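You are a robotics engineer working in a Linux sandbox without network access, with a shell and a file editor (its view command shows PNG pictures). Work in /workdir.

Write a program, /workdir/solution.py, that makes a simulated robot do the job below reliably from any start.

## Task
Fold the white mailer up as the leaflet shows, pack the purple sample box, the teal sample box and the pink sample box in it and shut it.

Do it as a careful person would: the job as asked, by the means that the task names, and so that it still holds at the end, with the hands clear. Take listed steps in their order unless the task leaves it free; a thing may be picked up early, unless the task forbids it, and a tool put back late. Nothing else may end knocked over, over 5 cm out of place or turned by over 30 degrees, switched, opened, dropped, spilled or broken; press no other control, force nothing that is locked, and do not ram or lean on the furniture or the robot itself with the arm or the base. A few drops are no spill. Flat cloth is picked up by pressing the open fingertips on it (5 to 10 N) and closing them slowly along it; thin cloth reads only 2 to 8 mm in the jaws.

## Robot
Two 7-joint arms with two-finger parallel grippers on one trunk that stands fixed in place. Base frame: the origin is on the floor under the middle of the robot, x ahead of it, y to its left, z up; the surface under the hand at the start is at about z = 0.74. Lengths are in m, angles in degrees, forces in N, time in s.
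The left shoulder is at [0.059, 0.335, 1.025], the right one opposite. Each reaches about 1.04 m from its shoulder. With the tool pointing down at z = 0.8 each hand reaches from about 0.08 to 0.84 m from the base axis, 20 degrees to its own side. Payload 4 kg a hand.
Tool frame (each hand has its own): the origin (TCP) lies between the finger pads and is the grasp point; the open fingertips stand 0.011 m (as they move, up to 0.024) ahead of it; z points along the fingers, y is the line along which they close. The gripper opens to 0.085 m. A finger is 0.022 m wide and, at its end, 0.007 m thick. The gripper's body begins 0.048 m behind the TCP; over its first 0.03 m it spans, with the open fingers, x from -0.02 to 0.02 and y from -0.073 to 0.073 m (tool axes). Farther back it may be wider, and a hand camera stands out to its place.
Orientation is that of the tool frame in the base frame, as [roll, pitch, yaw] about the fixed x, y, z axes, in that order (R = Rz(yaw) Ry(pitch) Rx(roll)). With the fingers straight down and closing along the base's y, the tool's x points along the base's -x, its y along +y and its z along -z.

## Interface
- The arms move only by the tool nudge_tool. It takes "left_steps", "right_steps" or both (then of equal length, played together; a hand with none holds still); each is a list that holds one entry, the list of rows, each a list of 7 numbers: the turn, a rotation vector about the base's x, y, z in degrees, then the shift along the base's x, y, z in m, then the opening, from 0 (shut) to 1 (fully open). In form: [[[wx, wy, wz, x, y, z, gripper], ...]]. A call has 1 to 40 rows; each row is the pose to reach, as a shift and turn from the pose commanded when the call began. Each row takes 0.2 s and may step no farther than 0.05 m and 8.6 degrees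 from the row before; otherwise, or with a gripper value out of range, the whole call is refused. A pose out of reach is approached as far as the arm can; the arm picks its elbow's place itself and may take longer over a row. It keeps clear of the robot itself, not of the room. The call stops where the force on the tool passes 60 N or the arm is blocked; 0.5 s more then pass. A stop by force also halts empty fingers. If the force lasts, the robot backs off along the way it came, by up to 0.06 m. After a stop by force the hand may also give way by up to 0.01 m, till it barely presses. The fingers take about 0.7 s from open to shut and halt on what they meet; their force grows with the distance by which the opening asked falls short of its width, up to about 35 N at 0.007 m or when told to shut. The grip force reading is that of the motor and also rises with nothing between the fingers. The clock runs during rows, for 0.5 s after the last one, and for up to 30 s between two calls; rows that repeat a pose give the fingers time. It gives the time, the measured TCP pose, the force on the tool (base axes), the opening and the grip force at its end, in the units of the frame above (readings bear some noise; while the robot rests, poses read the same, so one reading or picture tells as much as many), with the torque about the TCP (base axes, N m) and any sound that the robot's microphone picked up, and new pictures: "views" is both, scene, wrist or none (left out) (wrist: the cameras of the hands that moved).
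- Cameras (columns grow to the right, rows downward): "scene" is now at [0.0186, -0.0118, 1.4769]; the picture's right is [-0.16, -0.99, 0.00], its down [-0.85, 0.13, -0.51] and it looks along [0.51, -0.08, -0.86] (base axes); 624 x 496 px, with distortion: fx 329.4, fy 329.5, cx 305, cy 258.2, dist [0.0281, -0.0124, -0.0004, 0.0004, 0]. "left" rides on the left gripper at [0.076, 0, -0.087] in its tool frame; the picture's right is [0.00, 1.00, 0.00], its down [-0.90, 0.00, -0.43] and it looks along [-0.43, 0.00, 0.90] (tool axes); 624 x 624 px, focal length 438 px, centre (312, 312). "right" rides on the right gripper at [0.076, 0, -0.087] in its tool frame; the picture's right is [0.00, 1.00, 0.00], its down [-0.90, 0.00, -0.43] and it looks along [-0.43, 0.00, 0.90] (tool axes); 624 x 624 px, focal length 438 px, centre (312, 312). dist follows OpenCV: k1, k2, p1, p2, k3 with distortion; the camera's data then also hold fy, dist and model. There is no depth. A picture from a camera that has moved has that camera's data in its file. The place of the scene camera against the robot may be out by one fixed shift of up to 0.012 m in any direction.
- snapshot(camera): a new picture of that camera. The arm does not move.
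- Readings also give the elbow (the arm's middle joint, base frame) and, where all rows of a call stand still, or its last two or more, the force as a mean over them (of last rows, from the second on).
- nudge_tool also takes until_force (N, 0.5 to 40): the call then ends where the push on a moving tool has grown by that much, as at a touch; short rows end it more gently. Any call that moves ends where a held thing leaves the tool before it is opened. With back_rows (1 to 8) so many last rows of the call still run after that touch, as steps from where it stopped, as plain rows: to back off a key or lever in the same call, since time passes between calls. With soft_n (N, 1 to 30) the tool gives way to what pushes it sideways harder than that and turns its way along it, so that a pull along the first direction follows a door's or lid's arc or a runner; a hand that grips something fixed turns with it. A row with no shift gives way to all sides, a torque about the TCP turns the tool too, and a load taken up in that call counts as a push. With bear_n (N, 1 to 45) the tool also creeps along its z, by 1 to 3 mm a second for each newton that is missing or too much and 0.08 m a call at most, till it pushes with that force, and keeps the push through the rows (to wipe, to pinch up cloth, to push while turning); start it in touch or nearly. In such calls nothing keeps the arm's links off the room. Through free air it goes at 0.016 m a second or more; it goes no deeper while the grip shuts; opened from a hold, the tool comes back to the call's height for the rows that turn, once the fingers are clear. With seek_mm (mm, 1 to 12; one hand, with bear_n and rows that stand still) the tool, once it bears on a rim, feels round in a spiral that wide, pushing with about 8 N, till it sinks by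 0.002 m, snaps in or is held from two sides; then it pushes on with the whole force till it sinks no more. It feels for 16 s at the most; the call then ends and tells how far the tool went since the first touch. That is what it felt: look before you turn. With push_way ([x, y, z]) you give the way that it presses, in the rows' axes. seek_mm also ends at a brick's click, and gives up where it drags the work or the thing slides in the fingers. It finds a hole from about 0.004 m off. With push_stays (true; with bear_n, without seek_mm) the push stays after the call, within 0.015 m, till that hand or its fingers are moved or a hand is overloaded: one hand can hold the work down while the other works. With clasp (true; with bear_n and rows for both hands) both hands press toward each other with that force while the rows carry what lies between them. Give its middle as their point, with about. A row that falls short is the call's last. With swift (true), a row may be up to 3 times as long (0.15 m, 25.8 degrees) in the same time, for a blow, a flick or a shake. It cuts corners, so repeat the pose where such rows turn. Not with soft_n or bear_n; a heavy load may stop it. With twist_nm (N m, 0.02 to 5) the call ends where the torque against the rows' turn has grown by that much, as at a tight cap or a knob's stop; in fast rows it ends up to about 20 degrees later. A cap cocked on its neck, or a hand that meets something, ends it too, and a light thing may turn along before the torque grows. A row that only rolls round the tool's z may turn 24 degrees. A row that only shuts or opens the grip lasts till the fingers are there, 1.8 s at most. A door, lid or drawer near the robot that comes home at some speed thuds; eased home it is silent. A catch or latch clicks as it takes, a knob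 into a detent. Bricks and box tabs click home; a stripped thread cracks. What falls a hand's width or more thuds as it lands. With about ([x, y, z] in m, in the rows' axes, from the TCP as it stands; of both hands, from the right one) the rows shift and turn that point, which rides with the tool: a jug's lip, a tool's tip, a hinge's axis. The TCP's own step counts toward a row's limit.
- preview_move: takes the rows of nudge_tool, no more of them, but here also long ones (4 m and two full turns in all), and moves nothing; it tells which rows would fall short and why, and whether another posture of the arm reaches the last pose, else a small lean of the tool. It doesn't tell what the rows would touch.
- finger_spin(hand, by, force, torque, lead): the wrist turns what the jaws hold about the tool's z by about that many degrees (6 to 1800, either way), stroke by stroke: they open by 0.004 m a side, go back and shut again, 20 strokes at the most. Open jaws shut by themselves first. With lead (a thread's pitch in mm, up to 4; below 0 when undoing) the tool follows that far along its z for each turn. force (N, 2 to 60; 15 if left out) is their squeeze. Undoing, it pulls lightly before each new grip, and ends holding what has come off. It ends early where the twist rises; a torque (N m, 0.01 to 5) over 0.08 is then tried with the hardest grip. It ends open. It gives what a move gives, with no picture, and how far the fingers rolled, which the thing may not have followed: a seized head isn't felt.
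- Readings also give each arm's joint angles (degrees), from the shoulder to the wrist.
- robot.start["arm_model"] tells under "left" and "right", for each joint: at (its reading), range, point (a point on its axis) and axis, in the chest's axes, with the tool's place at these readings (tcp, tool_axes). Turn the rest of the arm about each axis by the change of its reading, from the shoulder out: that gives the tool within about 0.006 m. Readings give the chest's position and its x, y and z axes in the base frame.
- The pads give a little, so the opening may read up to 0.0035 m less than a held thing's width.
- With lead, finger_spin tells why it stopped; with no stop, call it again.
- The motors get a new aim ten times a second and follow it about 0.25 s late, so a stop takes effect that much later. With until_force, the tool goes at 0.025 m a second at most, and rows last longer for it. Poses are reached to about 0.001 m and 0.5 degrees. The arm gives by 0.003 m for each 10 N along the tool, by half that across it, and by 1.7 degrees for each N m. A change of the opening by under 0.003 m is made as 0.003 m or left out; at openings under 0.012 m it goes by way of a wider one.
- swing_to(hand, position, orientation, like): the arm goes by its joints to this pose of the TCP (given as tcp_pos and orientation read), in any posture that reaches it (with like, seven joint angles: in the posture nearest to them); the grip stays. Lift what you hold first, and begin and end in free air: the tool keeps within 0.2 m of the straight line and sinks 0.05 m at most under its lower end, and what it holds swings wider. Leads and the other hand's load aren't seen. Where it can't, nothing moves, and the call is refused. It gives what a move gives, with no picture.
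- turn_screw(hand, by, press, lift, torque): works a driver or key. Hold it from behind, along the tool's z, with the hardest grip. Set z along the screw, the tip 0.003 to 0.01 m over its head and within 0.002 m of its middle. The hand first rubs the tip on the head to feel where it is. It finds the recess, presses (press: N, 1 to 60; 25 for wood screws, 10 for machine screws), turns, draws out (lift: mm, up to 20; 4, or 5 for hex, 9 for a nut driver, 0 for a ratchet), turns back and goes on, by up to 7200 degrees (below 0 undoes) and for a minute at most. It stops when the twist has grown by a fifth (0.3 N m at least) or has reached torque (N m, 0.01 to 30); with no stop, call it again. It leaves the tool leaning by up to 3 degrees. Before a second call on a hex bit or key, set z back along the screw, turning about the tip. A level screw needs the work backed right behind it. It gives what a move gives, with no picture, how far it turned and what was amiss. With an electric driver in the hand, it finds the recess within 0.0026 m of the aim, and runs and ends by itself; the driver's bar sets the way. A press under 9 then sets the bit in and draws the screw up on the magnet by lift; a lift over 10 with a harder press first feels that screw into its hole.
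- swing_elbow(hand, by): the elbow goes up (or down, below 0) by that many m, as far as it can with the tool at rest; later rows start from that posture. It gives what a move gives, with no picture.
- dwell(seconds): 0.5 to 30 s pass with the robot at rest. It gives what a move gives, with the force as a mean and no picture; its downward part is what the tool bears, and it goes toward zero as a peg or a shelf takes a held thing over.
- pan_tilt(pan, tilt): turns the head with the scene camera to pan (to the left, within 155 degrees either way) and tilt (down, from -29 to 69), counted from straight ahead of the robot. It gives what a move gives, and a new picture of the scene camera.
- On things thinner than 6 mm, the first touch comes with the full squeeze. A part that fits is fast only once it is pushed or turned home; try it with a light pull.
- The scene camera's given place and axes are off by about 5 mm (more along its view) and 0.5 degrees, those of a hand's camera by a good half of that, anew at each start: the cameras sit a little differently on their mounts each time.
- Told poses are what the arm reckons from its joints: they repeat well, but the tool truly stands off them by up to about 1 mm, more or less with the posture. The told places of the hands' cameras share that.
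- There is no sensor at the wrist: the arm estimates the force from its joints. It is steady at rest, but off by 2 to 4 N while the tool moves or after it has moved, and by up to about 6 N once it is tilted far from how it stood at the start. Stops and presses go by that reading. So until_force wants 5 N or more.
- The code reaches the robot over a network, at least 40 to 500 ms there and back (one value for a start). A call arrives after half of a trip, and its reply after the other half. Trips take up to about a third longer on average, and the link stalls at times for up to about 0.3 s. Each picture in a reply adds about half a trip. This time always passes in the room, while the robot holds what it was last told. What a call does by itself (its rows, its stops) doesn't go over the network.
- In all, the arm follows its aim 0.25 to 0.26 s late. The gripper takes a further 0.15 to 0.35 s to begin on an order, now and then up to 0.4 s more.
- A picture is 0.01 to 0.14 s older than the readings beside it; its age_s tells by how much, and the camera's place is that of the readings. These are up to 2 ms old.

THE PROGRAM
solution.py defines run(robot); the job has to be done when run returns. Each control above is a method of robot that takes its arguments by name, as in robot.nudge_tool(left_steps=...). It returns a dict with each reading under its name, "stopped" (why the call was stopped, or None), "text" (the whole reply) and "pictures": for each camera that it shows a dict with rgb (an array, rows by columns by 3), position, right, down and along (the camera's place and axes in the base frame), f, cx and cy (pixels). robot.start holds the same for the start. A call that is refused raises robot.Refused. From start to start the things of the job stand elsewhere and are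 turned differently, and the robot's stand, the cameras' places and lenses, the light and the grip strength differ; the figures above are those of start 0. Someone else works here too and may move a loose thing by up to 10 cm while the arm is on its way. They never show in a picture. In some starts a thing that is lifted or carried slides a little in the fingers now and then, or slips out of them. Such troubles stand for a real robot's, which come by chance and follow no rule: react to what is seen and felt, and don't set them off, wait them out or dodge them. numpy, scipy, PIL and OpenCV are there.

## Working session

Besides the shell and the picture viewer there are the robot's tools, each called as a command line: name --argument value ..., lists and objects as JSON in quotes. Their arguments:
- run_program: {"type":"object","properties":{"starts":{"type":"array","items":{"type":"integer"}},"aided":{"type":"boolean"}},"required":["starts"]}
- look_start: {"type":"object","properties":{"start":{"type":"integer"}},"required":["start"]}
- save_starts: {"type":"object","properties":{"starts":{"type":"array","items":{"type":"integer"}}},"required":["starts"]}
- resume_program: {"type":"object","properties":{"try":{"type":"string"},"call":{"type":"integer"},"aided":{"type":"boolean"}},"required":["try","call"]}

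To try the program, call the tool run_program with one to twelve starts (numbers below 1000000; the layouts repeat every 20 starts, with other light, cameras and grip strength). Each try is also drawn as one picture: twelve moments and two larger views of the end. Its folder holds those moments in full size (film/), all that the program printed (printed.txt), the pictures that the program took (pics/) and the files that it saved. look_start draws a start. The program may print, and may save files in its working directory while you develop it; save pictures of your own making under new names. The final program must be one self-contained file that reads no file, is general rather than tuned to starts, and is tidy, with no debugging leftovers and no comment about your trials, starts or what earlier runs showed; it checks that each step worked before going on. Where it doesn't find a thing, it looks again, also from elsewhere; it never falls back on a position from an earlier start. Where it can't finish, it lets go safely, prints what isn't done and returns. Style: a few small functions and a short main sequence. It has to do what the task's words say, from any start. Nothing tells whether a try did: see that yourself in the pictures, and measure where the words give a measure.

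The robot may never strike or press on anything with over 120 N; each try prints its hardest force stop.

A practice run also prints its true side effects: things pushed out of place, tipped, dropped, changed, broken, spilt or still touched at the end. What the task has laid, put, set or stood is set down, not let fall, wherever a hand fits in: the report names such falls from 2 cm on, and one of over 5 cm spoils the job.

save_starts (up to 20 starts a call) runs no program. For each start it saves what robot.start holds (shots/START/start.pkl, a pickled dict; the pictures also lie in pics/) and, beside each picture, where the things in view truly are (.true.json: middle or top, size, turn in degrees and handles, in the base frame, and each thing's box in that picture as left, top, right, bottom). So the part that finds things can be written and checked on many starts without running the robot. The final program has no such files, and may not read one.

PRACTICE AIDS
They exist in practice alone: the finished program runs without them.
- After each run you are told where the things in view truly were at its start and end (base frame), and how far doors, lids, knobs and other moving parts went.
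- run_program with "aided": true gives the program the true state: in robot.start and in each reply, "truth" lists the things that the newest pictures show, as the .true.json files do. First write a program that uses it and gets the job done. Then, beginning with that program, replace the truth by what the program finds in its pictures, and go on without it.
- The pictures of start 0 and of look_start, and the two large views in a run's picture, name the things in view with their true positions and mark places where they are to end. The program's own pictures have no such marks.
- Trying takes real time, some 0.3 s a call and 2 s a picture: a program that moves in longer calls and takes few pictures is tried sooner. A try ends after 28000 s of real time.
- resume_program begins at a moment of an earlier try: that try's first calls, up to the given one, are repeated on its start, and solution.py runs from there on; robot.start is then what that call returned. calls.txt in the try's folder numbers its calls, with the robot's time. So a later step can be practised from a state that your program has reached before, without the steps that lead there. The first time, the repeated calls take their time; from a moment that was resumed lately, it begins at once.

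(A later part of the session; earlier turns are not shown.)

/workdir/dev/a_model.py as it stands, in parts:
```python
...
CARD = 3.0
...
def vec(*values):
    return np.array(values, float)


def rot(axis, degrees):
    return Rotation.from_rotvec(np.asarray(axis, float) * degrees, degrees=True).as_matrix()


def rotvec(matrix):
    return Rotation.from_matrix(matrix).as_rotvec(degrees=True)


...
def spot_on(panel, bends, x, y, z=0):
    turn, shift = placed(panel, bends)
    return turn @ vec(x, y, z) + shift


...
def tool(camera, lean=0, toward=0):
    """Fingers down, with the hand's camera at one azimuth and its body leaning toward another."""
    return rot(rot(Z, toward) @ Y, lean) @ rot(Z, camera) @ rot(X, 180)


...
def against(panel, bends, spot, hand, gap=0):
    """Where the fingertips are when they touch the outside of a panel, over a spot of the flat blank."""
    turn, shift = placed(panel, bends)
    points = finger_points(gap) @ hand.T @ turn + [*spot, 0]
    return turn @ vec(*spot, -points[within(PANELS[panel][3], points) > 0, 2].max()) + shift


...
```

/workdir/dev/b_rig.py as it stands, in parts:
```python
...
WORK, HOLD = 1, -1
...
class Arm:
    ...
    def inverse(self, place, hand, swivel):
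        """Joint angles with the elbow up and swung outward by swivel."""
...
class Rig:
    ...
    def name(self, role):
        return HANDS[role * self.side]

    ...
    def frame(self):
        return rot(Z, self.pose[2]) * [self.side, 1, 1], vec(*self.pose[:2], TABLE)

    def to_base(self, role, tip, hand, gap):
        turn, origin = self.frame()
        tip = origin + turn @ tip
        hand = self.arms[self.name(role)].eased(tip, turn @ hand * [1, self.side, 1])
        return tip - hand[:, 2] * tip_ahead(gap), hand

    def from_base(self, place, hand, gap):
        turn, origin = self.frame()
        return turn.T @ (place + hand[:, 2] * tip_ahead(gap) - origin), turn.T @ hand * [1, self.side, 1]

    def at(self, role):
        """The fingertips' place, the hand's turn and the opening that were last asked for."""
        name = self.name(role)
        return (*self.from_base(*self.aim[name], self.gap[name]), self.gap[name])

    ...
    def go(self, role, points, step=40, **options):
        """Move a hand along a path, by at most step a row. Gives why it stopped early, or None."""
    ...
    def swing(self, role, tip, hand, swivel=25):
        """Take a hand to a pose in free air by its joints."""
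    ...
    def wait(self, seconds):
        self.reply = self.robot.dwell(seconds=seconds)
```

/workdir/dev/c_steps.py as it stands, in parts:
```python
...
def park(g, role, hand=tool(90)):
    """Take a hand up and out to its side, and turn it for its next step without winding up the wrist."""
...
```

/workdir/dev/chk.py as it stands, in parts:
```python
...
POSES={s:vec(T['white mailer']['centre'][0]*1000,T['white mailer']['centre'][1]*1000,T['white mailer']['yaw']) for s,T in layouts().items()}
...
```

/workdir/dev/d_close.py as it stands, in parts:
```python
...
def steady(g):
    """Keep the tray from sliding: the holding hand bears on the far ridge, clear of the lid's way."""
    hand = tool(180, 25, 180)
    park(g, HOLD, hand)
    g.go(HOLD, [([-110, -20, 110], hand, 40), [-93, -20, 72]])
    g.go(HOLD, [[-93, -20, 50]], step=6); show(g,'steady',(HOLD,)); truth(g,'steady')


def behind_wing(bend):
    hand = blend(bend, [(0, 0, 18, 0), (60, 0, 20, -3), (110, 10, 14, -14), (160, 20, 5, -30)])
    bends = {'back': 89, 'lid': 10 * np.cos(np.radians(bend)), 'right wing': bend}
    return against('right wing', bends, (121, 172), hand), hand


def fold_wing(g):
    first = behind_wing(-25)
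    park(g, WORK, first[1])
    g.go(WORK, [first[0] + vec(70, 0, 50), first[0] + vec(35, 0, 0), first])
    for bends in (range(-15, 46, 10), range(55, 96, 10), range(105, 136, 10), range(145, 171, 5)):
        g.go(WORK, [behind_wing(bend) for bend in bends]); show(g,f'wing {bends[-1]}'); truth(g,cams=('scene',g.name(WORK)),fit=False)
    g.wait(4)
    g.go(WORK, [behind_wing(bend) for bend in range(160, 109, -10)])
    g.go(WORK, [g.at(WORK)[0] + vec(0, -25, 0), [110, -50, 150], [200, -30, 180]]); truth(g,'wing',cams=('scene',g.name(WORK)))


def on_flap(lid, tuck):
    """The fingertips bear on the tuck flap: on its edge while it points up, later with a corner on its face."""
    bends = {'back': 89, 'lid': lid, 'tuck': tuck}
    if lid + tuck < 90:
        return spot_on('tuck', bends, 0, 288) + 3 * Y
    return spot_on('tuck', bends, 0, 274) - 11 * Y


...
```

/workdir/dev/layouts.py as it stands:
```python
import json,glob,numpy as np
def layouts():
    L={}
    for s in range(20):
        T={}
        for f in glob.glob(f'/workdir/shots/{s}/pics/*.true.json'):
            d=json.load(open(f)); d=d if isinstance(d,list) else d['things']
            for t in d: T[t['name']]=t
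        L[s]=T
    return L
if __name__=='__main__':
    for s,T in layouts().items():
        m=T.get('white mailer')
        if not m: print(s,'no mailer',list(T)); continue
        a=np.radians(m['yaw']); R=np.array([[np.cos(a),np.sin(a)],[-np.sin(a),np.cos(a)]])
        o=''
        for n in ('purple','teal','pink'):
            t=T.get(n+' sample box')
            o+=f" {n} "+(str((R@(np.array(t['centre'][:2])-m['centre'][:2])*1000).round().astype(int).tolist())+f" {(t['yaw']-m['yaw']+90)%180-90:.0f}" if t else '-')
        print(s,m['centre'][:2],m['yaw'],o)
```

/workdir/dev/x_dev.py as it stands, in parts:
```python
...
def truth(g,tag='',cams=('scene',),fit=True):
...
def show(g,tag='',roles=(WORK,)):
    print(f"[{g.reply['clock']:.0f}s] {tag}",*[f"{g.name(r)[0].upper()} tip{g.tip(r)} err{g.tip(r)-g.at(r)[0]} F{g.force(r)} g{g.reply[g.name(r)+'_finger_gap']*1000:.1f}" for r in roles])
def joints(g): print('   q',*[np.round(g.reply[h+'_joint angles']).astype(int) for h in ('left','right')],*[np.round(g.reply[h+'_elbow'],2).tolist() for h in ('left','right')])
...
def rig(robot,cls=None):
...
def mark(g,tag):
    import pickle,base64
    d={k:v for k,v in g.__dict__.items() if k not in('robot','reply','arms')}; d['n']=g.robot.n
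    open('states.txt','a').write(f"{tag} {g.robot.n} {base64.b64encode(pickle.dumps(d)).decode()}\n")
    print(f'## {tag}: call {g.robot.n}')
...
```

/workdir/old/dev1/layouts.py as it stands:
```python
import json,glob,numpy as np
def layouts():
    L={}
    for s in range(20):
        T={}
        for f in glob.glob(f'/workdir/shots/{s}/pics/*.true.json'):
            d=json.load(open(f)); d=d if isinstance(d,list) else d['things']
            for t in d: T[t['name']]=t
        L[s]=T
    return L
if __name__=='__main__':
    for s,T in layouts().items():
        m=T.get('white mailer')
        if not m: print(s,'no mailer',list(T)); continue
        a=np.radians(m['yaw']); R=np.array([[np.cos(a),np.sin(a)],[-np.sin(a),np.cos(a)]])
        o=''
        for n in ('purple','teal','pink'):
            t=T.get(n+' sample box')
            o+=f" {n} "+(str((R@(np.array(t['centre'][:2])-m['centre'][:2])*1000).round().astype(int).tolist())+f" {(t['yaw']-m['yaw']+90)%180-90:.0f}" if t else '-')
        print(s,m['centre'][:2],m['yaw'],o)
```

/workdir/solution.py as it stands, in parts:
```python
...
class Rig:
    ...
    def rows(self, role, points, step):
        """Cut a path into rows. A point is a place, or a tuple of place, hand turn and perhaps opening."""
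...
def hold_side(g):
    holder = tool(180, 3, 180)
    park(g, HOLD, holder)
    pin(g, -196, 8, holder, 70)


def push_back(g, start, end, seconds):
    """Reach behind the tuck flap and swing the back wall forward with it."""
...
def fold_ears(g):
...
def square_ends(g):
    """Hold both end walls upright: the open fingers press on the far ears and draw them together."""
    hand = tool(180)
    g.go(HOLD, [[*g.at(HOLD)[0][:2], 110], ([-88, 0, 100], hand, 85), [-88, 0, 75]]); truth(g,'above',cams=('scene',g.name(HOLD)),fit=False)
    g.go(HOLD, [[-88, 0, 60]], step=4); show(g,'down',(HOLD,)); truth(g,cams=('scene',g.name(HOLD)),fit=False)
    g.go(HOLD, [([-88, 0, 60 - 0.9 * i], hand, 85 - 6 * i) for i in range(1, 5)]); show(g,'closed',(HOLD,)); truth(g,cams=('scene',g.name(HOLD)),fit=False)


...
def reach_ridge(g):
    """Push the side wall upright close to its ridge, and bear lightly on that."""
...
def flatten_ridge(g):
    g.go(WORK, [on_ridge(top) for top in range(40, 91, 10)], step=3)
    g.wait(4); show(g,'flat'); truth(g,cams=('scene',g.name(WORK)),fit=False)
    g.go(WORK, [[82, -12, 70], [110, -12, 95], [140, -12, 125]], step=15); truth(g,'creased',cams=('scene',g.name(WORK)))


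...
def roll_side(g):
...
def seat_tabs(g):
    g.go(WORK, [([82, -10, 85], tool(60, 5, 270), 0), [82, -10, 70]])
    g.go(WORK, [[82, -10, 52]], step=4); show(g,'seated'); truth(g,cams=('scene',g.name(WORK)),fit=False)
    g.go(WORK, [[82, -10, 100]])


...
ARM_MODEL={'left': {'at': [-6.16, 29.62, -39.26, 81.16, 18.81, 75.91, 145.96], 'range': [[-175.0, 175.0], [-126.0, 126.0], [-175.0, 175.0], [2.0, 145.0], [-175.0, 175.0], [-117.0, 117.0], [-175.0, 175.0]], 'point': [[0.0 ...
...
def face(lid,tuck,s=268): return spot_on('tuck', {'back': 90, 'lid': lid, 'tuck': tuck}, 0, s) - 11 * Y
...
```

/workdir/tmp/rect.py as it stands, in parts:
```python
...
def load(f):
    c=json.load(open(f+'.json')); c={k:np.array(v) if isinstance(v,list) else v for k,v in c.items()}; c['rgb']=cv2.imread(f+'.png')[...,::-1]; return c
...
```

View /workdir/tmp/m.png

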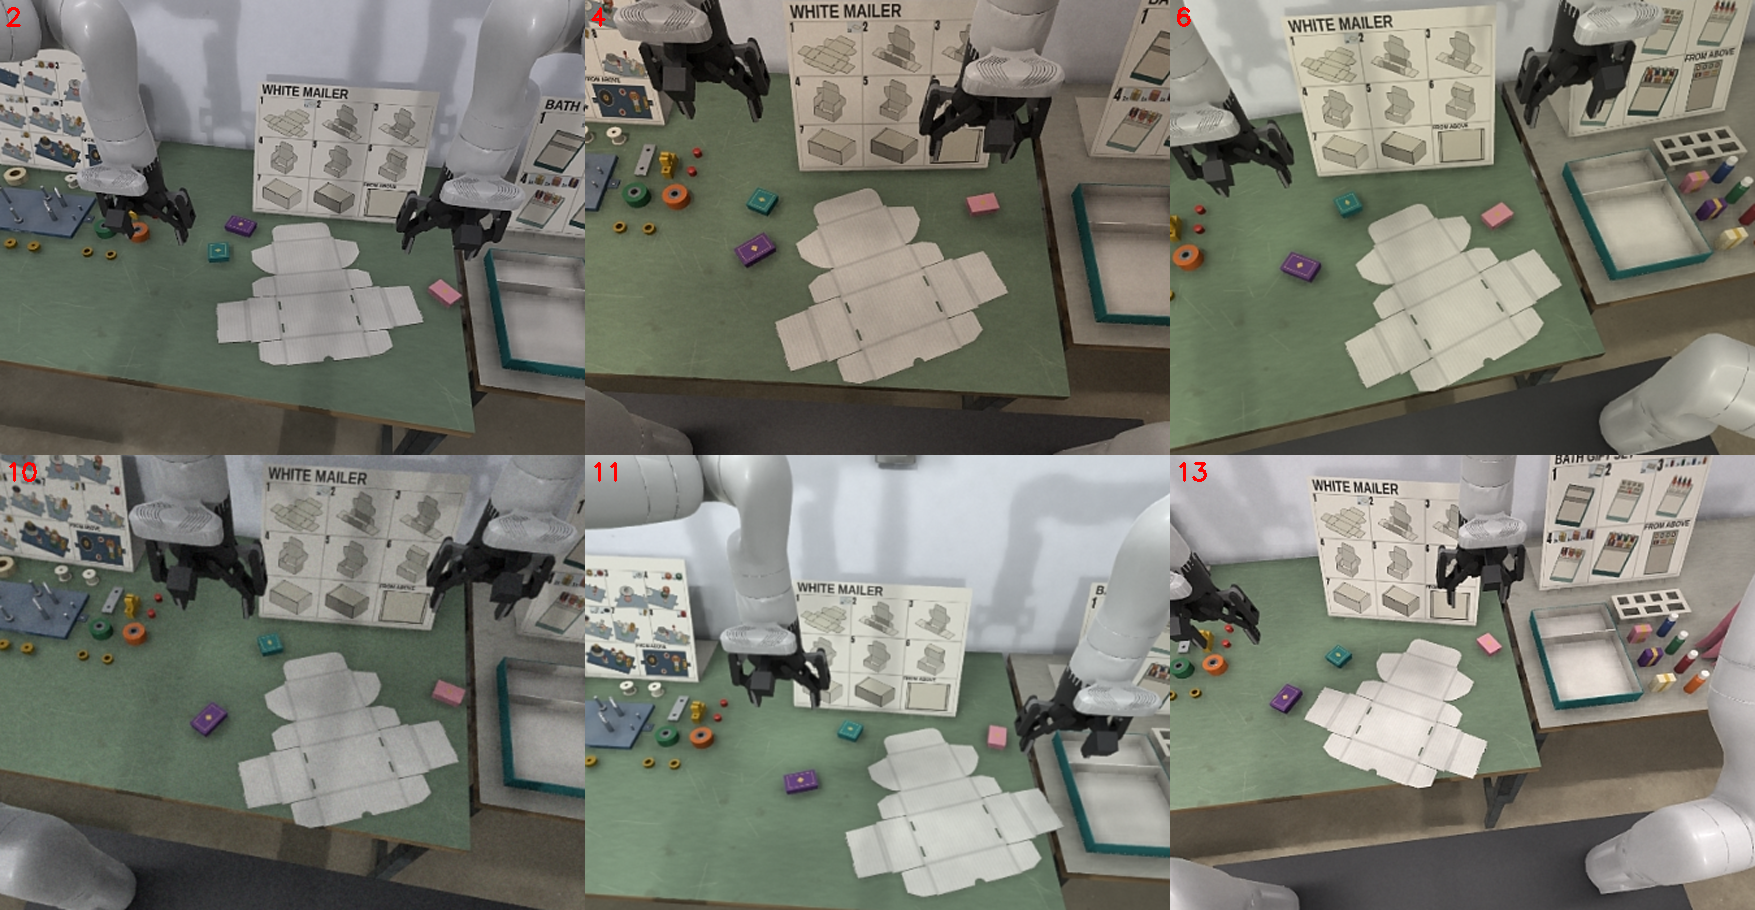

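```bash
cd /workdir; python3 - <<'EOF'
s=open('dev/d_close.py').read()
i=s.index('def on_flap')
s=s[:i]+'''def on_flap(lid, tuck, spot):
    """The fingertips bear on the tuck flap: on its edge while it points up, else with a corner on its face."""
    bends = {'back': 90, 'lid': lid, 'tuck': tuck}
    if lid + tuck < 90:
        return spot_on('tuck', bends, 0, 288) + 3 * Y
    return spot_on('tuck', bends, 0, spot) - 11 * Y


def crease_flap(g):
    """Bow the upright lid forward by the flap's edge, and press along the lid till the flap buckles over."""
    park(g, WORK)
    top = on_flap(0, 0, 274)
    g.go(WORK, [[200, 40, 270], top + 35 * Z, top + 6 * Z])
    g.go(WORK, [top - 4 * Z], step=3); show(g,'edge')
    path = [(4, 2, 4), (8, 5, 4), (9, 15, 4), (10, 25, 4), (11, 40, 2), (12, 60, 2), (12, 76, 2), (12, 88, 2), (10, 106, 2)]
    g.go(WORK, [on_flap(lid, tuck, 274) - depth * Z for lid, tuck, depth in path], step=4)
    g.wait(4); truth(g,'flap over',fit=False)
    g.go(WORK, [on_flap(10, tuck, 274) for tuck in (95, 80)] + [[0, -20, 245]], step=10); truth(g,'flap')


def on_lid(lid):
    return against('lid', {'back': 90, 'lid': lid}, (0, np.interp(lid, [20, 80], [212, 208])), tool(90))


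def crease_lid(g):
    first = on_lid(-8)
    g.go(WORK, [[*first[:2], 245]] + [on_lid(lid) for lid in range(-8, 87, 5)] + [on_lid(86)])
    g.wait(4); show(g,'lid down'); truth(g,fit=False)
    g.go(WORK, [on_lid(lid) for lid in range(80, 44, -5)] + [on_lid(45) + 15 * Z]); truth(g,'lid')


def tuck_in(g, lid, tuck):
    """Push the flap back under the lid till its edge is past the front wall, and draw it down behind that."""
    first = on_flap(lid, tuck, 268)
    path = [(60, 72), (60, 85), (58, 98), (55, 106), (54, 114), (59, 114), (65, 113), (70, 108)]
    g.go(WORK, [first + 45 * Z, first + 5 * Z])
    g.go(WORK, [first] + [on_flap(*bends, 268) for bends in path], step=5); show(g,'in'); truth(g,fit=False)
    g.go(WORK, [g.at(WORK)[0] + vec(0, -15, 3), [0, -80, 140]], step=8); truth(g,'tucked',fit=False)


def press_lid(g):
    g.go(WORK, [[0, -50, 150], on_lid(60) + 10 * Z])
    g.go(WORK, [on_lid(lid) for lid in range(60, 91, 5)] + [on_lid(90) - 4 * Z], step=5); show(g,'pressed')
    g.wait(4)
    g.go(WORK, [on_lid(90) + 60 * Z]); truth(g,'shut',fit=False)


# ---------------------------------------------------------------- packing

THICK = 17
SAMPLES = {  # length along the tray's x and y, place, how far behind the fingers its middle is, lean of the hand
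    'purple': ((45, 70), (-15, 16), 0, 15),
    'teal': ((50, 50), (14, 26), 5, 15),
    'pink': ((60, 40), (9, -24), 8, 0),
}


def find_sample(g, name):
    truth(g,'find',cams=('scene','left','right'))
    t=THINGS[name+' sample box']
    turn, origin = g.frame()
    long = turn.T @ rot(Z, t['yaw'])[:,0]
    size = SAMPLES[name][0]
    return turn.T @ (np.array(t['centre'])*1000 - origin), np.degrees(np.arctan2(long[1], long[0])) + (90 if size[1] > size[0] else 0)


def grips(name, middle, yaw):
    """The ways to take a sample: the fingertips' place and the hand's turn."""
    size, _, behind, lean = SAMPLES[name]
    for turn in range(0, 360, 90 if size[0] == size[1] else 180):
        camera = yaw + turn + 270
        yield vec(*middle[:2], 6) + behind * rot(Z, camera) @ X, tool(camera, lean, camera)


def awkwardness(g, tip, hand):
    arm = g.arms[g.name(WORK)]
    place, eased = g.to_base(WORK, tip, hand, 0)
    tilt = np.linalg.norm(rotvec(g.from_base(place, eased, 0)[1] @ hand.T))
    wound = abs(arm.inverse(place, eased, 25)[6])
    body = tip + np.array([(100, 0, -113), (100, 0, -150), (-57, 0, -113), (0, 73, -70), (0, -73, -70), (80, 0, -190), (40, 0, -260)]) @ hand.T
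    room = np.linalg.norm(np.maximum(abs(body - vec(0, 0, 0)) - vec(135, 62, 235), 0), axis=1).min()
    return tilt + max(0, wound - 150) + max(0, 45 - room) + 4 * eased[0, 0]


def pack(g, name):
    size, target, behind, lean = SAMPLES[name]
    middle, yaw = find_sample(g, name)
    tip, hand = min(grips(name, middle, yaw), key=lambda grip: awkwardness(g, *grip))
    print(name, middle, yaw, [round(awkwardness(g,*q)) for q in grips(name, middle, yaw)])
    g.swing(WORK, [*tip[:2], 180], hand); joints(g)
    g.go(WORK, [(tip + 60 * Z, hand, min(85, size[0] + 30)), tip + 15 * Z])
    g.go(WORK, [tip], step=8)
    g.go(WORK, [(tip, hand, size[0] - 10)], step=8); show(g,'gripped')
    g.go(WORK, [tip + 30 * Z, tip + 150 * Z]); show(g,'lifted'); g.robot.snapshot(camera=g.name(WORK))
    hand = tool(270, lean, 270)
    tip = vec(target[0] * g.side, target[1] - behind, CARD + 6.5)
    g.go(WORK, [[230, -40, 160]])
    g.swing(WORK, [230, -40, 160], hand); joints(g)
    g.go(WORK, [[tip[0], -40, 130], tip + vec(0, -8, 90), tip + vec(0, -3, 25)]); show(g,'above'); g.robot.snapshot(camera=g.name(WORK))
    g.go(WORK, [tip], step=5); show(g,'down')
    g.go(WORK, [(tip, hand, size[0] + 5)]); show(g,'open'); inside(g)
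    if name == 'purple':
        g.go(WORK, [tip + 22 * Z, (vec(25 * g.side, tip[1], 35), hand, 0), [25 * g.side, tip[1], 9]], step=10)
        g.go(WORK, [[-9.5 * g.side, tip[1], 9]], step=4); show(g,'pushed'); inside(g)
        g.go(WORK, [[-3 * g.side, tip[1], 12]])
    g.go(WORK, [g.at(WORK)[0] + vec(0, -6, 60), [0, -40, 140]]); inside(g); g.robot.snapshot(camera=g.name(WORK))
    g.go(WORK, [[230, -40, 180]])


def inside(g):
    truth(g,cams=('scene',g.name(WORK)))
    for n in SAMPLES:
        t=THINGS.get(n+' sample box')
        if t:
            q=rot(Z,-g.pose[2])@(np.array(t['centre'])*1000-vec(*g.pose[:2],740))
            if abs(q[0])<100 and abs(q[1])<70: print('     ',n,q,round((t['yaw']-g.pose[2]+90)%180-90),t['tilt'])
'''
s=s.replace("for bends in (range(-15, 46, 10), range(55, 96, 10), range(105, 136, 10), range(145, 171, 5)):\n        g.go(WORK, [behind_wing(bend) for bend in bends]); show(g,f'wing {bends[-1]}'); truth(g,cams=('scene',g.name(WORK)),fit=False)\n    g.wait(4)",
"g.go(WORK, [behind_wing(bend) for bend in range(-15, 166, 9)])\n    g.wait(4); truth(g,'wing over',cams=('scene',g.name(WORK)),fit=False)")
s=s.replace("[[-93, -20, 50]]","[[-93, -20, 47]]")
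open('dev/d_close.py','w').write(s)
EOF
cat > dev/e.py <<'EOF'
QUIET=True
def run(robot):
    g=rig(robot)
    for name,g.side in (('purple',-1),('teal',-1),('pink',1)):
        pack(g,name); mark(g,name); g.swing(WORK,[230,-10,180],tool(90))
    for g.side in (-1,1):
        steady(g); fold_wing(g); mark(g,f'wing{g.side}')
        if g.side<0: park(g,HOLD)
    crease_flap(g); mark(g,'flap'); crease_lid(g); mark(g,'lid'); tuck_in(g,50,60)
    if BENDS['tuck']>95: press_lid(g)
    park(g,HOLD); park(g,WORK); truth(g,'end',cams=('scene','left','right'))
EOF
dev/res 046 free2; dev/mk dev/e.py
```

```text
free2 249
```

resume_program --try "046_start19" --call 249 --aided true

```text
start 19: the program ran to its end; ended at 711 s after 134 calls; force stops 0; side effects: none; picture: runs/051_start19/film.png
truly, at the start (base frame, m): white mailer middle [0.503, 0.064, 0.741], turned -90.0 degrees; purple sample box middle [0.577, 0.346, 0.748], turned -86.0 degrees; white mailer inside top [0.507, 0.064, 0.743], turned -90.0 degrees; teal sample box middle [0.703, 0.358, 0.748], turned 169.0 degrees; pink sample box middle [0.738, -0.131, 0.748], turned 98.0 degrees; white mailer right front ear middle [0.415, -0.045, 0.741], turned to -0.0 degrees (shut 90.0, open 0.0); white mailer right outer wall middle [0.502, -0.056, 0.741], turned to -0.0 degrees (shut 90.0, open 0.0); white mailer right wall top middle [0.501, -0.091, 0.741], turned to 0.0 degrees (shut 90.0, open 0.0); white mailer right inner wall middle [0.501, -0.125, 0.741], turned to 0.0 degrees (shut 90.0, open 0.0); white mailer front wall middle [0.415, 0.065, 0.741], turned to 0.0 degrees (shut 90.0, open 0.0); white mailer right back ear middle [0.588, -0.046, 0.741], turned to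 0.0 degrees (shut 90.0, open 0.0); roller bush middle [0.65, 0.57, 0.745], turned -90.0 degrees; white mailer back wall middle [0.591, 0.064, 0.741], turned to -0.0 degrees (shut 90.0, open 0.0); pinch roller middle [0.73, 0.53, 0.751], turned -90.0 degrees; roller bush middle [0.65, 0.63, 0.745], turned -90.0 degrees; white mailer left inner wall middle [0.504, 0.253, 0.741], turned to 0.0 degrees (shut 90.0, open 0.0)
truly, at the end (base frame, m): white mailer middle [0.518, 0.066, 0.741], turned -93.0 degrees; purple sample box middle [0.539, 0.111, 0.751], turned -5.0 degrees; white mailer right wall top middle [0.514, -0.019, 0.804], turned to 91.7 degrees (shut 90.0, open 0.0); white mailer left wall top middle [0.522, 0.151, 0.804], turned to 92.7 degrees (shut 90.0, open 0.0); white mailer right lid wing middle [0.514, -0.008, 0.789], turned to 98.0 degrees (shut 90.0, open 0.0); white mailer right outer wall middle [0.514, -0.022, 0.773], turned to 89.6 degrees (shut 90.0, open 0.0); white mailer left outer wall middle [0.522, 0.155, 0.773], turned to 89.6 degrees (shut 90.0, open 0.0); white mailer left lid wing middle [0.52, 0.136, 0.79], turned to 108.6 degrees (shut 90.0, open 0.0); white mailer right inner wall middle [0.514, -0.015, 0.773], turned to 87.7 degrees (shut 90.0, open 0.0); white mailer left inner wall middle [0.522, 0.147, 0.773], turned to 86.7 degrees (shut 90.0, open 0.0); white mailer lid middle [0.52, 0.066, 0.812], turned to 82.7 degrees (shut 90.0, open 0.0); white mailer tuck flap middle [0.465, 0.068, 0.791], turned to 95.6 degrees (shut 90.0, open 0.0); white mailer front wall middle [0.461, 0.069, 0.773], turned to 89.5 degrees (shut 90.0, open 0.0); white mailer back wall middle [0.574, 0.064, 0.773], turned to 89.7 degrees (shut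 90.0, open 0.0); teal box middle [0.64, -0.42, 0.758], turned -90.0 degrees; roller bush middle [0.65, 0.57, 0.745], turned -90.0 degrees
truly, parts that move: white mailer right front ear turns from 90 (shut) to 0 (open) degrees: -0 at the start, -0 to 90 on the way, 89.5 at the end; white mailer right outer wall turns from 90 (shut) to 0 (open) degrees: -0 at the start, -0 to 90.4 on the way, 89.6 at the end; white mailer right wall top turns from 90 (shut) to 0 (open) degrees: 0 at the start, 0 to 92.8 on the way, 91.7 at the end; white mailer right inner wall turns from 90 (shut) to 0 (open) degrees: 0 at the start, 0 to 87.7 on the way, 87.7 at the end; white mailer front wall turns from 90 (shut) to 0 (open) degrees: 0 at the start, 0 to 89.6 on the way, 89.5 at the end; white mailer right back ear turns from 90 (shut) to 0 (open) degrees: 0 at the start, 0 to 89.5 on the way, 89.5 at the end; white mailer back wall turns from 90 (shut) to 0 (open) degrees: -0 at the start, -0 to 91.2 on the way, 89.7 at the end; white mailer left inner wall turns from 90 (shut) to 0 (open) degrees: 0 at the start, 0 to 86.7 on the way, 86.7 at the end
26, -0.32, 1.4]
[561s] above R tip[  9.2 -35.2  34.7] err[ 0.2 -0.2  0.2] F[ 1.3 -1.8  0.9] g58.4
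[563s] down R tip[  9.  -32.2  13. ] err[ 0.  -0.2  3.5] F[ 0.8 -3.2  6. ] g58.9
[564s] open R tip[  9.8 -32.6   9.2] err[ 0.8 -0.6 -0.3] F[0.3 0.5 0.6] g65.6
  T  [515.2  65.6 -92.2] z741 t0 back=89.3 front=89.3
      purple [-51.2  18.9  11. ] 84 0
      teal [14.6 26.4 11. ] -1 0
      pink [  8.5 -23.9  11. ] 0 0
  T  [515.1  65.6 -92.2] z741 t0 back=89.3 front=89.3
      purple [-51.2  19.   11. ] 84 0
      teal [14.6 26.5 11. ] -1 0
      pink [  8.5 -23.8  11. ] 0 0
## pink: call 323
[586s] steady R tip[-90.8 -19.7  62.9] err[ 2.2  0.3 15.9] F[-1.8 -4.4 27.6] g41.9
  T steady [515.4  65.6 -92.2] z741 t0 back=89.3 front=89.3
  T wing over [515.7  68.1 -91.8] z742 t0 back=88.9 front=89.4 LW=168 lid=-5
  T wing [515.7  68.1 -91.8] z741 t0 back=89.2 front=89.4 LW=98
## wing-1: call 338
   ! 339 nudge_tool stopped in row 3 (right hand): the held thing left the tool; the commanded pose is now the measured one
[620s] steady L tip[-92.1 -19.9  61.9] err[ 0.9  0.1 14.9] F[-3.  -5.5 28.5] g42.4
  T steady [515.8  67.9 -91.8] z741 t0 back=89.2 front=89.4 LW=98
  T wing over [515.7  66.4 -92.7] z742 t0 back=88.2 front=89.5 LW=98 lid=-6 RW=167
  T wing [515.9  66.5 -92.9] z742 t0 back=89.3 front=89.5 LW=98 RW=98
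## wing1: call 354
[650s] edge R tip[  0.6  61.7 230.6] err[0.6 0.7 1.6] F[0.1 0.8 1.3] g0.0
  T flap over [516.7  66.2 -92.9] z741 t0 back=90.1 front=89.5 LW=98 lid=10 RW=98 tuck=106
  T flap [516.7  66.2 -92.9] z742 t0 back=90.3 front=89.5 LW=98 lid=4 RW=98 tuck=61
## flap: call 362
[677s] lid down R tip[  0.4 -30.7  78.7] err[0.4 0.8 5.7] F[-0.  -1.8 11.5] g0.0
  T  [516.8  66.  -92.9] z741 t0 back=91.2 front=89.6 LW=104 lid=81 RW=98 tuck=61
  T lid [517.   66.  -92.9] z741 t0 back=91.0 front=89.6 LW=98 lid=48 RW=98 tuck=61
## lid: call 367
[686s] in R tip[  0.4 -61.1  64.1] err[ 0.4 -0.8  0.7] F[ 0.1 -2.1  1. ] g0.0
  T  [517.2  66.  -92.9] z741 t0 back=88.8 front=89.6 LW=98 lid=72 RW=98 tuck=104
  T tucked [517.6  66.  -92.7] z741 t0 back=88.9 front=89.6 LW=98 lid=72 RW=98 tuck=101
[696s] pressed R tip[  0.1 -31.2  79. ] err[ 0.1  0.7 16.9] F[ 5.9 -3.9 25.6] g0.0
  T shut [517.8  66.2 -92.9] z741 t0 back=89.7 front=89.5 LW=109 lid=83 RW=98 tuck=96
   ! 378 nudge_tool stopped in row 3 (left hand): the held thing left the tool; the commanded pose is now the measured one
  T end [517.8  66.2 -92.9] z741 t0 back=89.7 front=89.5 LW=109 lid=83 RW=98 tuck=96
```

```bash
cd /workdir; head -52 runs/051_start19/printed.txt | cut -c1-180; ls runs/051_start19/pics | grep -E "(left|right).png" | head -30 | tr '\n' ' '
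```

```text
  T start [514.9  65.6 -92.7] z741 t0 front=89.2
  T find [514.9  65.6 -92.7] z741 t0 front=89.2
purple [283.   48.9   8. ] 263.3 [31, 0]
   q [-25  36 -23  80  -2  66 -87] [ 37  27  24  92 -12  63 -13] [0.28, 0.44, 1.37] [0.22, -0.22, 1.4]
[447s] gripped L tip[282.6  48.5   5.6] err[-0.4 -0.4 -0.4] F[ 0.8 -0.6 -1.6] g44.0
[448s] lifted L tip[283.1  47.7 156.6] err[ 0.1 -1.1  0.6] F[ 2.8 -0.7 -0.6] g43.2
   q [-17  17 -27 116  16  34 162] [ 37  27  24  92 -12  63 -13] [0.17, 0.37, 1.43] [0.22, -0.22, 1.4]
[466s] above L tip[14.3 13.3 34.9] err[-0.7  0.3  0.4] F[ 2.1 -1.  -0.5] g43.2
[468s] down L tip[15.5 16.1  8.9] err[ 0.5  0.1 -0.6] F[ 2.1 -0.2 -0.6] g43.2
[470s] open L tip[15.2 15.6  9.3] err[ 0.2 -0.4 -0.2] F[ 2.1 -0.6 -0.2] g49.9
  T  [514.8  65.6 -92.7] z741 t0 back=89.2 front=89.2
      purple [-15.2  16.5  11. ] 90 0
[475s] pushed L tip[ 9.9 15.3  9.2] err[ 0.4 -0.7  0.2] F[ 2.6 -0.8 -0.9] g0.0
  T  [514.8  65.6 -92.7] z741 t0 back=89.2 front=89.2
      purple [-44.3  17.1  11. ] 85 0
  T  [514.9  65.6 -92.7] z741 t0 front=89.2
      purple [-44.3  17.1  11. ] 85 0
## purple: call 277
  T find [514.9  65.6 -92.7] z741 t0 front=89.2
teal [301.  174.2   8. ] -81.7 [-1, 21, 1, 6]
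   q [ -4  51 -24  51  34  82  84] [ 37  27  24  92 -12  63 -13] [0.39, 0.36, 1.29] [0.22, -0.22, 1.4]
[502s] gripped L tip[295.8 172.8   5.5] err[-0.2 -0.6 -0.5] F[ 1.5 -1.1  0. ] g48.8
[503s] lifted L tip[296.4 172.6 156.3] err[ 0.4 -0.9  0.3] F[ 2.  -1.5 -1.3] g48.8
   q [-17  17 -27 117  16  34 162] [ 37  27  24  92 -12  63 -13] [0.17, 0.37, 1.43] [0.22, -0.22, 1.4]
[514s] above L tip[-14.7  19.   35.1] err[-0.7  1.   0.6] F[ 1.6 -0.5 -0.7] g48.8
[517s] down L tip[-14.4  21.6  12.4] err[-0.4  0.6  2.9] F[ 2.1 -2.6  5.6] g48.3
[519s] open L tip[-14.3  21.    9.7] err[-0.3  0.   0.2] F[ 2.2 -1.7  0.9] g55.2
  T  [515.   65.4 -92.2] z741 t0 back=89.2 front=89.3
      purple [-51.3  18.   11. ] 84 0
      teal [14.4 26.5 11. ] 0 0
  T  [515.1  65.5 -92.2] z741 t0 front=89.3
      purple [-51.3  18.   11. ] 84 0
      teal [14.5 26.5 11. ] 0 0
## teal: call 300
  T find [515.1  65.5 -92.2] z741 t0 front=89.3
pink [187.9 230.2   8. ] -169.8256339744169 [4, 9]
   q [-11  28 -22  93  12  61 -12] [ 13  65 -22  19  21  93 -12] [0.25, 0.37, 1.4] [0.43, -0.25, 1.21]
[543s] gripped R tip[187.2 237.8   7.6] err[ 0.7 -0.2  1.6] F[-2.9 -2.   0.6] g58.9
[545s] lifted R tip[188.1 237.3 156.1] err[ 1.6 -0.7  0.1] F[-1.3 -0.7 -1.6] g58.9
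   q [-11  28 -22  93  12  61 -12] [  4  28 -27  98  14  58 142] [0.25, 0.37, 1.4] [0.26, -0.32, 1.4]
[561s] above R tip[  9.2 -35.2  34.7] err[ 0.2 -0.2  0.2] F[ 1.3 -1.8  0.9] g58.4
[563s] down R tip[  9.  -32.2  13. ] err[ 0.  -0.2  3.5] F[ 0.8 -3.2  6. ] g58.9
[564s] open R tip[  9.8 -32.6   9.2] err[ 0.8 -0.6 -0.3] F[0.3 0.5 0.6] g65.6
  T  [515.2  65.6 -92.2] z741 t0 back=89.3 front=89.3
      purple [-51.2  18.9  11. ] 84 0
      teal [14.6 26.4 11. ] -1 0
      pink [  8.5 -23.9  11. ] 0 0
  T  [515.1  65.6 -92.2] z741 t0 back=89.3 front=89.3
      purple [-51.2  19.   11. ] 84 0
      teal [14.6 26.5 11. ] -1 0
      pink [  8.5 -23.8  11. ] 0 0
## pink: call 323
293_right.png 296_left.png 297_right.png 303_left.png 308_left.png 312_left.png 316_left.png 320_left.png 321_left.png 325_left.png 326_right.png 332_left.png 336_left.png 341_left.png 344_left.png 345_left.png 349_left.png 350_right.png 356_right.png 360_right.png 365_right.png 368_right.png 369_right.png 381_left.png 385_left.png 397_right.png 401_right.png 429_left.png 430_right.png 
```

```bash
cd /workdir; cat > dev/dry.py <<'EOF'
from chk import *
import solution as S
class Fake:
    class Refused(Exception): pass
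    start={'arm_model':ARM_MODEL,'chest position':[0,0,1.0248],'clock':0}
    for h,y in(('left',.18),('right',-.19)): start.update({h+'_tcp_pos':[.5,y,1],h+'_orientation':[180,0,180],h+'_finger_gap':.085})
class Dry(Rig):
    def go(s,role,points,step=40,**o):
        n=s.name(role); arm=s.arms[n]; orig=arm.eased
        def spy(tip,hand):
            e=orig(tip,hand); s.log.append((np.linalg.norm(rotvec(e@hand.T)),np.linalg.norm(tip-333*hand[:,2]-arm.points[1]),tip[2]-740,n)); return e
        arm.eased=spy; rows=s.rows(role,points,step); del arm.eased
        *s.aim[n],s.gap[n]=rows[-1]
    def swing(s,role,tip,hand,swivel=25): s.aim[s.name(role)]=s.to_base(role,vec(*tip),hand,s.gap[s.name(role)])
    def wait(s,t): pass
S.truth=S.show=S.mark=S.joints=lambda *a,**k:None
def dry(steps,shift=lambda s:0,only=None):
    print('   ',' '.join(f'{n[:9]:>9}' for n,_,_ in steps))
    for s,p in POSES.items():
        if only and s not in only: continue
        g=Dry(Fake()); g.pose=p+np.r_[shift(s)*rot(Z,p[2])[:2,1],0]; o=[]
        for role in(1,-1): g.swing(role,[230*role,-10,180],tool(90))
        for n,side,f in steps:
            g.side=side; g.log=[]; f(g); L=[l for l in g.log if l[2]<140 or n[:4] in('wing','flap','lid')]
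            t=max(L); o.append(f"{t[0]:.0f}{'n' if t[1]<400 else 'f'}{t[3][0]}" if t[0]>2.5 else '.')
        if set(o)!={'.'}: print(f'{s:3d}',' '.join(f'{x:>9}' for x in o),p,shift(s))
EOF
dev/py <<'EOF'
from dry import *
side=lambda s:[('ears',s,lambda g:(hold_side(g),fold_ears(g))),('raise',s,raise_side),('ridge',s,lambda g:(reach_ridge(g),square_ends(g),flatten_ridge(g))),('roll',s,lambda g:(roll_side(g),seat_tabs(g)))]
dry([('front+',1,raise_front),('front-',-1,raise_front),('lift+',1,lift_back),('lift-',-1,lift_back),('push+',1,lambda g:(hold_side(g),push_back(g,30,144,5))),('push-',-1,lambda g:(hold_side(g),push_back(g,30,144,5)))])
dry(side(1)+side(-1)+[('wing+',1,lambda g:(steady(g),fold_wing(g))),('wing-',-1,lambda g:(steady(g),fold_wing(g))),('flap',1,lambda g:(crease_flap(g),crease_lid(g),tuck_in(g,50,60)))])
EOF
```

```text
       front+    front-     lift+     lift-     push+     push-
  0         .         .       7nr         .         .         . [ 348.   -3. -114.] 0
  2         .         .      12fr         .      25fr         . [563.   8. -74.] 0
  4         .       5nl         .         .         .         . [350. -37. -66.] 0
  6       3nr         .         .         .         .         . [336. -92. -73.] 0
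 11         .         .         .         .      15fr         . [ 472. -162.  -71.] 0
 12         .         .       6fr         .       8fr         . [410. 168. -69.] 0
 13         .         .         .         .         .      14fl [ 433.   80. -118.] 0
 14         .         .         .         .         .       8fl [ 486.   56. -102.] 0
         ears     raise     ridge      roll      ears     raise     ridge      roll     wing+     wing-      flap
  0      32nr       6nr      11nr       9nr         .         .         .         .         .       5nr         . [ 348.   -3. -114.] 0
  1         .         .         .         .      16nl         .         .         .         .         .         . [356. -96. -65.] 0
  2       9fr         .         .         .         .         .         .         .         .         .       4fr [563.   8. -74.] 0
  3      11nr         .         .       4nr         .         .         .         .         .         .         . [409. -47. -96.] 0
  4         .         .         .         .      25nl         .       7nl       3nl       3nl       3nl         . [350. -37. -66.] 0
  5      12nr         .         .       4nr         .         .         .         .         .         .         . [415. -44. -98.] 0
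  6         .         .         .       6nr      20nl         .         .         .         .         .         . [336. -92. -73.] 0
  7      19nr         .         .         .       8nl         .         .      11nl         .         .         . [333.  95. -98.] 0
  8       4nr         .         .       8nr      24nl         .         .         .         .         .         . [331. -73. -77.] 0
  9      25nr         .         .       7nr      15nl         .         .      11nl         .         .         . [320.  41. -96.] 0
 10         .         .         .         .      20nl         .         .         .         .         .         . [385. -58. -66.] 0
 12         .         .         .         .      19nl         .         .      13nl         .         .       4fr [410. 168. -69.] 0
 13      12nr         .         .         .         .         .         .         .         .         .         . [ 433.   80. -118.] 0
 15         .         .         .         .      11nl         .         .       6nl         .         .         . [419. 101. -80.] 0
 16      18nr         .         .       7nr      21nl         .         .      13nl         .         .         . [325.  30. -89.] 0
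 17       5nr         .         .         .      15nl         .         .       9nl         .         .         . [375.  71. -85.] 0
 18      24nr         .         .       6nr      18nl         .         .      14nl         .       3nl         . [312.  56. -94.] 0
```

```bash
cd /workdir; python3 - <<'EOF'
import numpy as np,cv2
P='runs/051_start19/pics/'
ims=[cv2.imread(P+n+'.png') for n in ('308_left','312_left','321_left','369_right','360_right','345_left')]
M=np.vstack([np.hstack(ims[:3]),np.hstack(ims[3:])]); cv2.imwrite('tmp/m.png',cv2.resize(M,None,fx=.85,fy=.85,interpolation=cv2.INTER_AREA))
EOF
```

```text
(no output)
```

View /workdir/tmp/m.png

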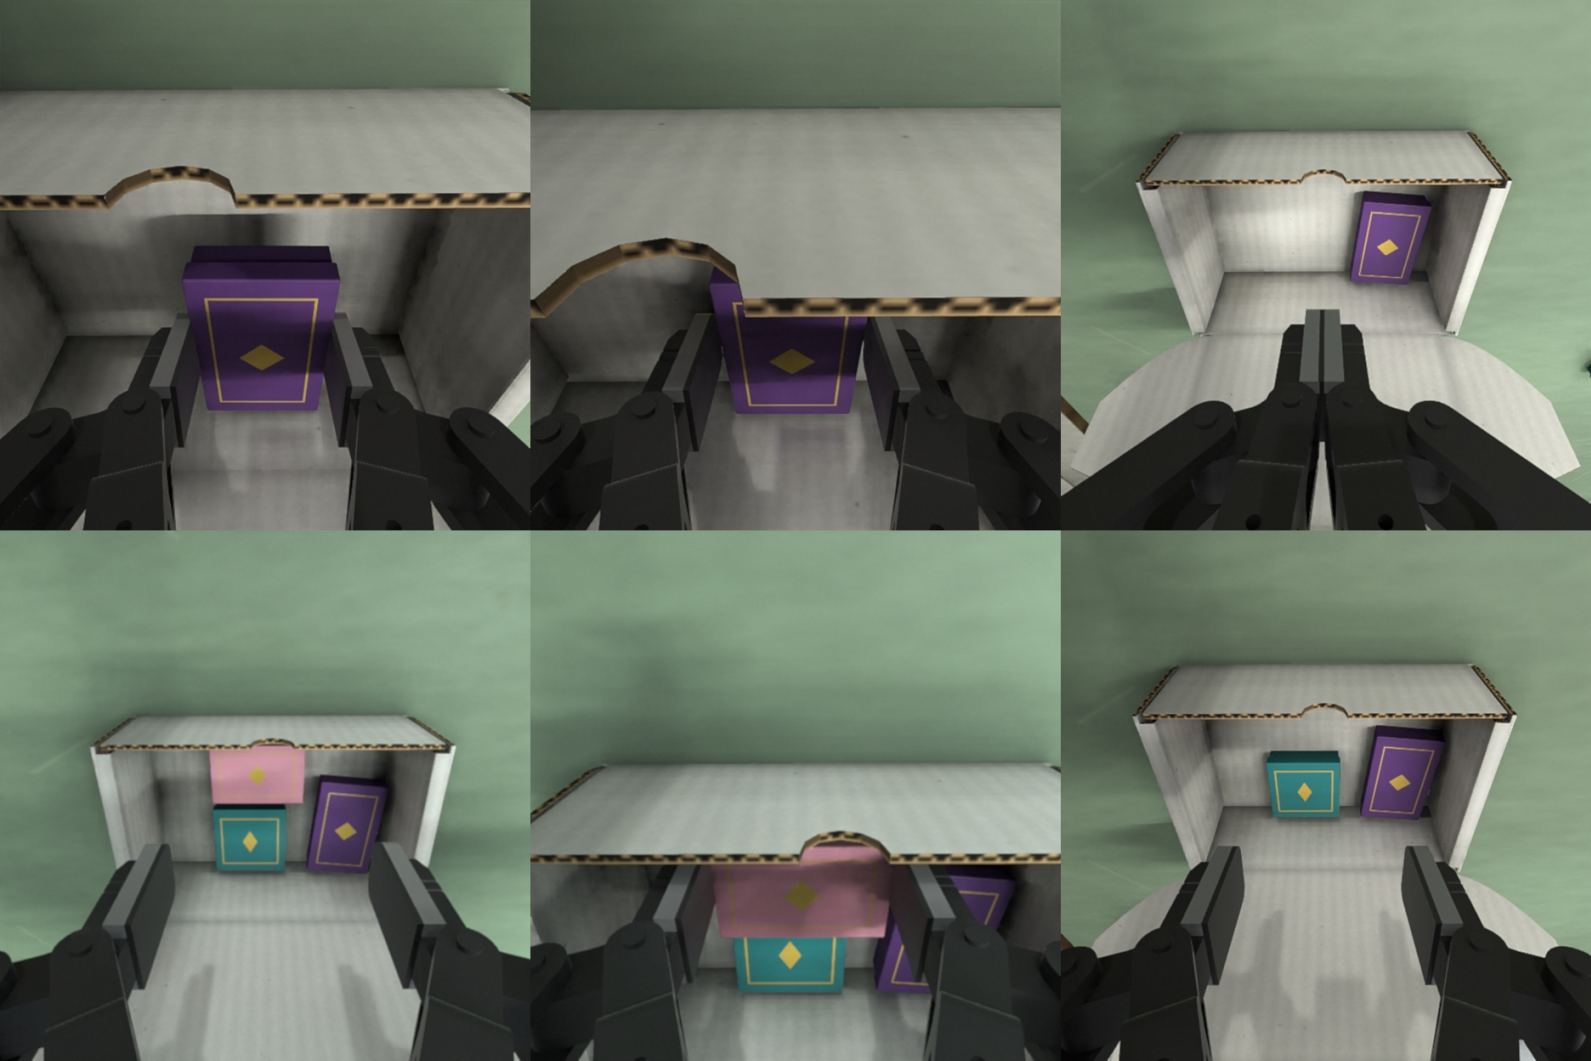

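```bash
cd /workdir; df -h . | tail -1; ls runs/051_start19/pics | tail -4; cat tmp/rect.py | head -40; dev/py <<'EOF'
from chk import *
import pickle,cv2
from scipy import ndimage as ni
def proj(c,P):
    R=np.array([c['right'],c['down'],c['along']]); q=(P/1000-np.array(c['position']))@R.T; x=q[...,:2]/q[...,2:]
    k=c.get('dist') or [0]*5; r=(x**2).sum(-1,keepdims=True); x=x*(1+k[0]*r+k[1]*r*r)
    return x*[c['f'],c.get('fy',c['f'])]+[c['cx'],c['cy']]
ims=[]
for s,p in POSES.items():
    c=pickle.load(open(f'shots/{s}/start.pkl','rb'))['pictures']['scene']
    xs,ys=np.meshgrid(np.arange(-360,360,2.),np.arange(400,-200,-2.)); P=np.stack([xs,ys,0*xs],-1)@rot(Z,p[2]).T+[*p[:2],740]
    uv=proj(c,P).astype(np.float32); im=cv2.remap(c['rgb'],uv[...,0],uv[...,1],cv2.INTER_LINEAR)
    for x in(-238,-196,-150,150,196,238): cv2.circle(im,(int((x+360)/2),200),2,(255,0,0),-1)
    cv2.putText(im,str(s),(5,25),0,.8,(255,0,0),2); ims.append(im)
cv2.imwrite('tmp/m.png',np.vstack([np.hstack(ims[i:i+5]) for i in range(0,20,5)])[...,::-1])
EOF
```

```text
/dev/vda        252G  2.1G   80G   3% /
429_left.json
429_left.png
430_right.json
430_right.png
import cv2,json,numpy as np
def load(f):
    c=json.load(open(f+'.json')); c={k:np.array(v) if isinstance(v,list) else v for k,v in c.items()}; c['rgb']=cv2.imread(f+'.png')[...,::-1]; return c
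def proj(c,P):
    d=P-c['position']; z=d@c['along']; x=d@c['right']/z; y=d@c['down']/z
    if 'dist' in c:
        k1,k2,p1,p2,k3=c['dist']; r=x*x+y*y; s=1+k1*r+k2*r*r+k3*r**3
        x,y=x*s+2*p1*x*y+p2*(r+2*x*x), y*s+p1*(r+2*y*y)+2*p2*x*y
    return np.stack([c['f']*x+c['cx'],c.get('fy',c['f'])*y+c['cy']],-1)
def rect(c,ctr,yaw,x0,x1,y0,y1,res,z=0.743):
    X,Y=np.meshgrid(np.arange(x0,x1,res),np.arange(y1,y0,-res))
    a=np.radians(yaw)
    P=np.stack([ctr[0]+X*np.cos(a)-Y*np.sin(a),ctr[1]+X*np.sin(a)+Y*np.cos(a),X*0+z],-1)
    uv=(proj(c,P)-0.5).astype(np.float32)
    return cv2.remap(np.ascontiguousarray(c['rgb']),uv[...,0],uv[...,1],cv2.INTER_CUBIC)
def grid(im,x0,x1,y0,y1,res,step=0.01):
    im=im.copy(); o=im.copy()
    for x in np.arange(np.ceil(x0/step)*step,x1,step):
        u=int(round((x-x0)/res)); cv2.line(o,(u,0),(u,im.shape[0]),(255,0,0) if round(x*1000)%50==0 else (0,0,255),1)
        if round(x*1000)%50==0: cv2.putText(im,str(round(x*1000)),(u,12),0,.45,(255,255,0),1)
    for y in np.arange(np.ceil(y0/step)*step,y1,step):
        v=int(round((y1-y)/res)); cv2.line(o,(0,v),(im.shape[1],v),(255,0,0) if round(y*1000)%50==0 else (0,0,255),1)
        if round(y*1000)%50==0: cv2.putText(im,str(round(y*1000)),(0,v),0,.45,(255,255,0),1)
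    return cv2.addWeighted(im,.75,o,.25,0)
if __name__=='__main__':
    b=(-0.24,0.24,-0.13,0.30,0.0004)
    ims=[rect(load(f'runs/002_start0/pics/{n}_left'),[0.348,-0.003],-114,*b) for n in ('009','010','011','012')]
    o=ims[0].copy()
    for i in (3,1,2):
        m=ims[i].min(-1)>70
        m=cv2.erode(cv2.dilate(m.astype(np.uint8),np.ones((15,15))),np.ones((3,3)))>0
        m&=cv2.erode((ims[i][...,1]>75).astype(np.uint8),np.ones((1,1)))>0
        o[m]=ims[i][m]
    cv2.imwrite('tmp/a.png',grid(o,*b)[...,::-1])Traceback (most recent call last):
  File "/tmp/_c.py", line 13, in <module>
    uv=proj(c,P).astype(np.float32); im=cv2.remap(c['rgb'],uv[...,0],uv[...,1],cv2.INTER_LINEAR)
       ~~~~^^^^^
  File "/tmp/_c.py", line 7, in proj
    k=c.get('dist') or [0]*5; r=(x**2).sum(-1,keepdims=True); x=x*(1+k[0]*r+k[1]*r*r)
      ^^^^^^^^^^^^^^^^^^^^^^
ValueError: The truth value of an array with more than one element is ambiguous. Use a.any() or a.all()
```

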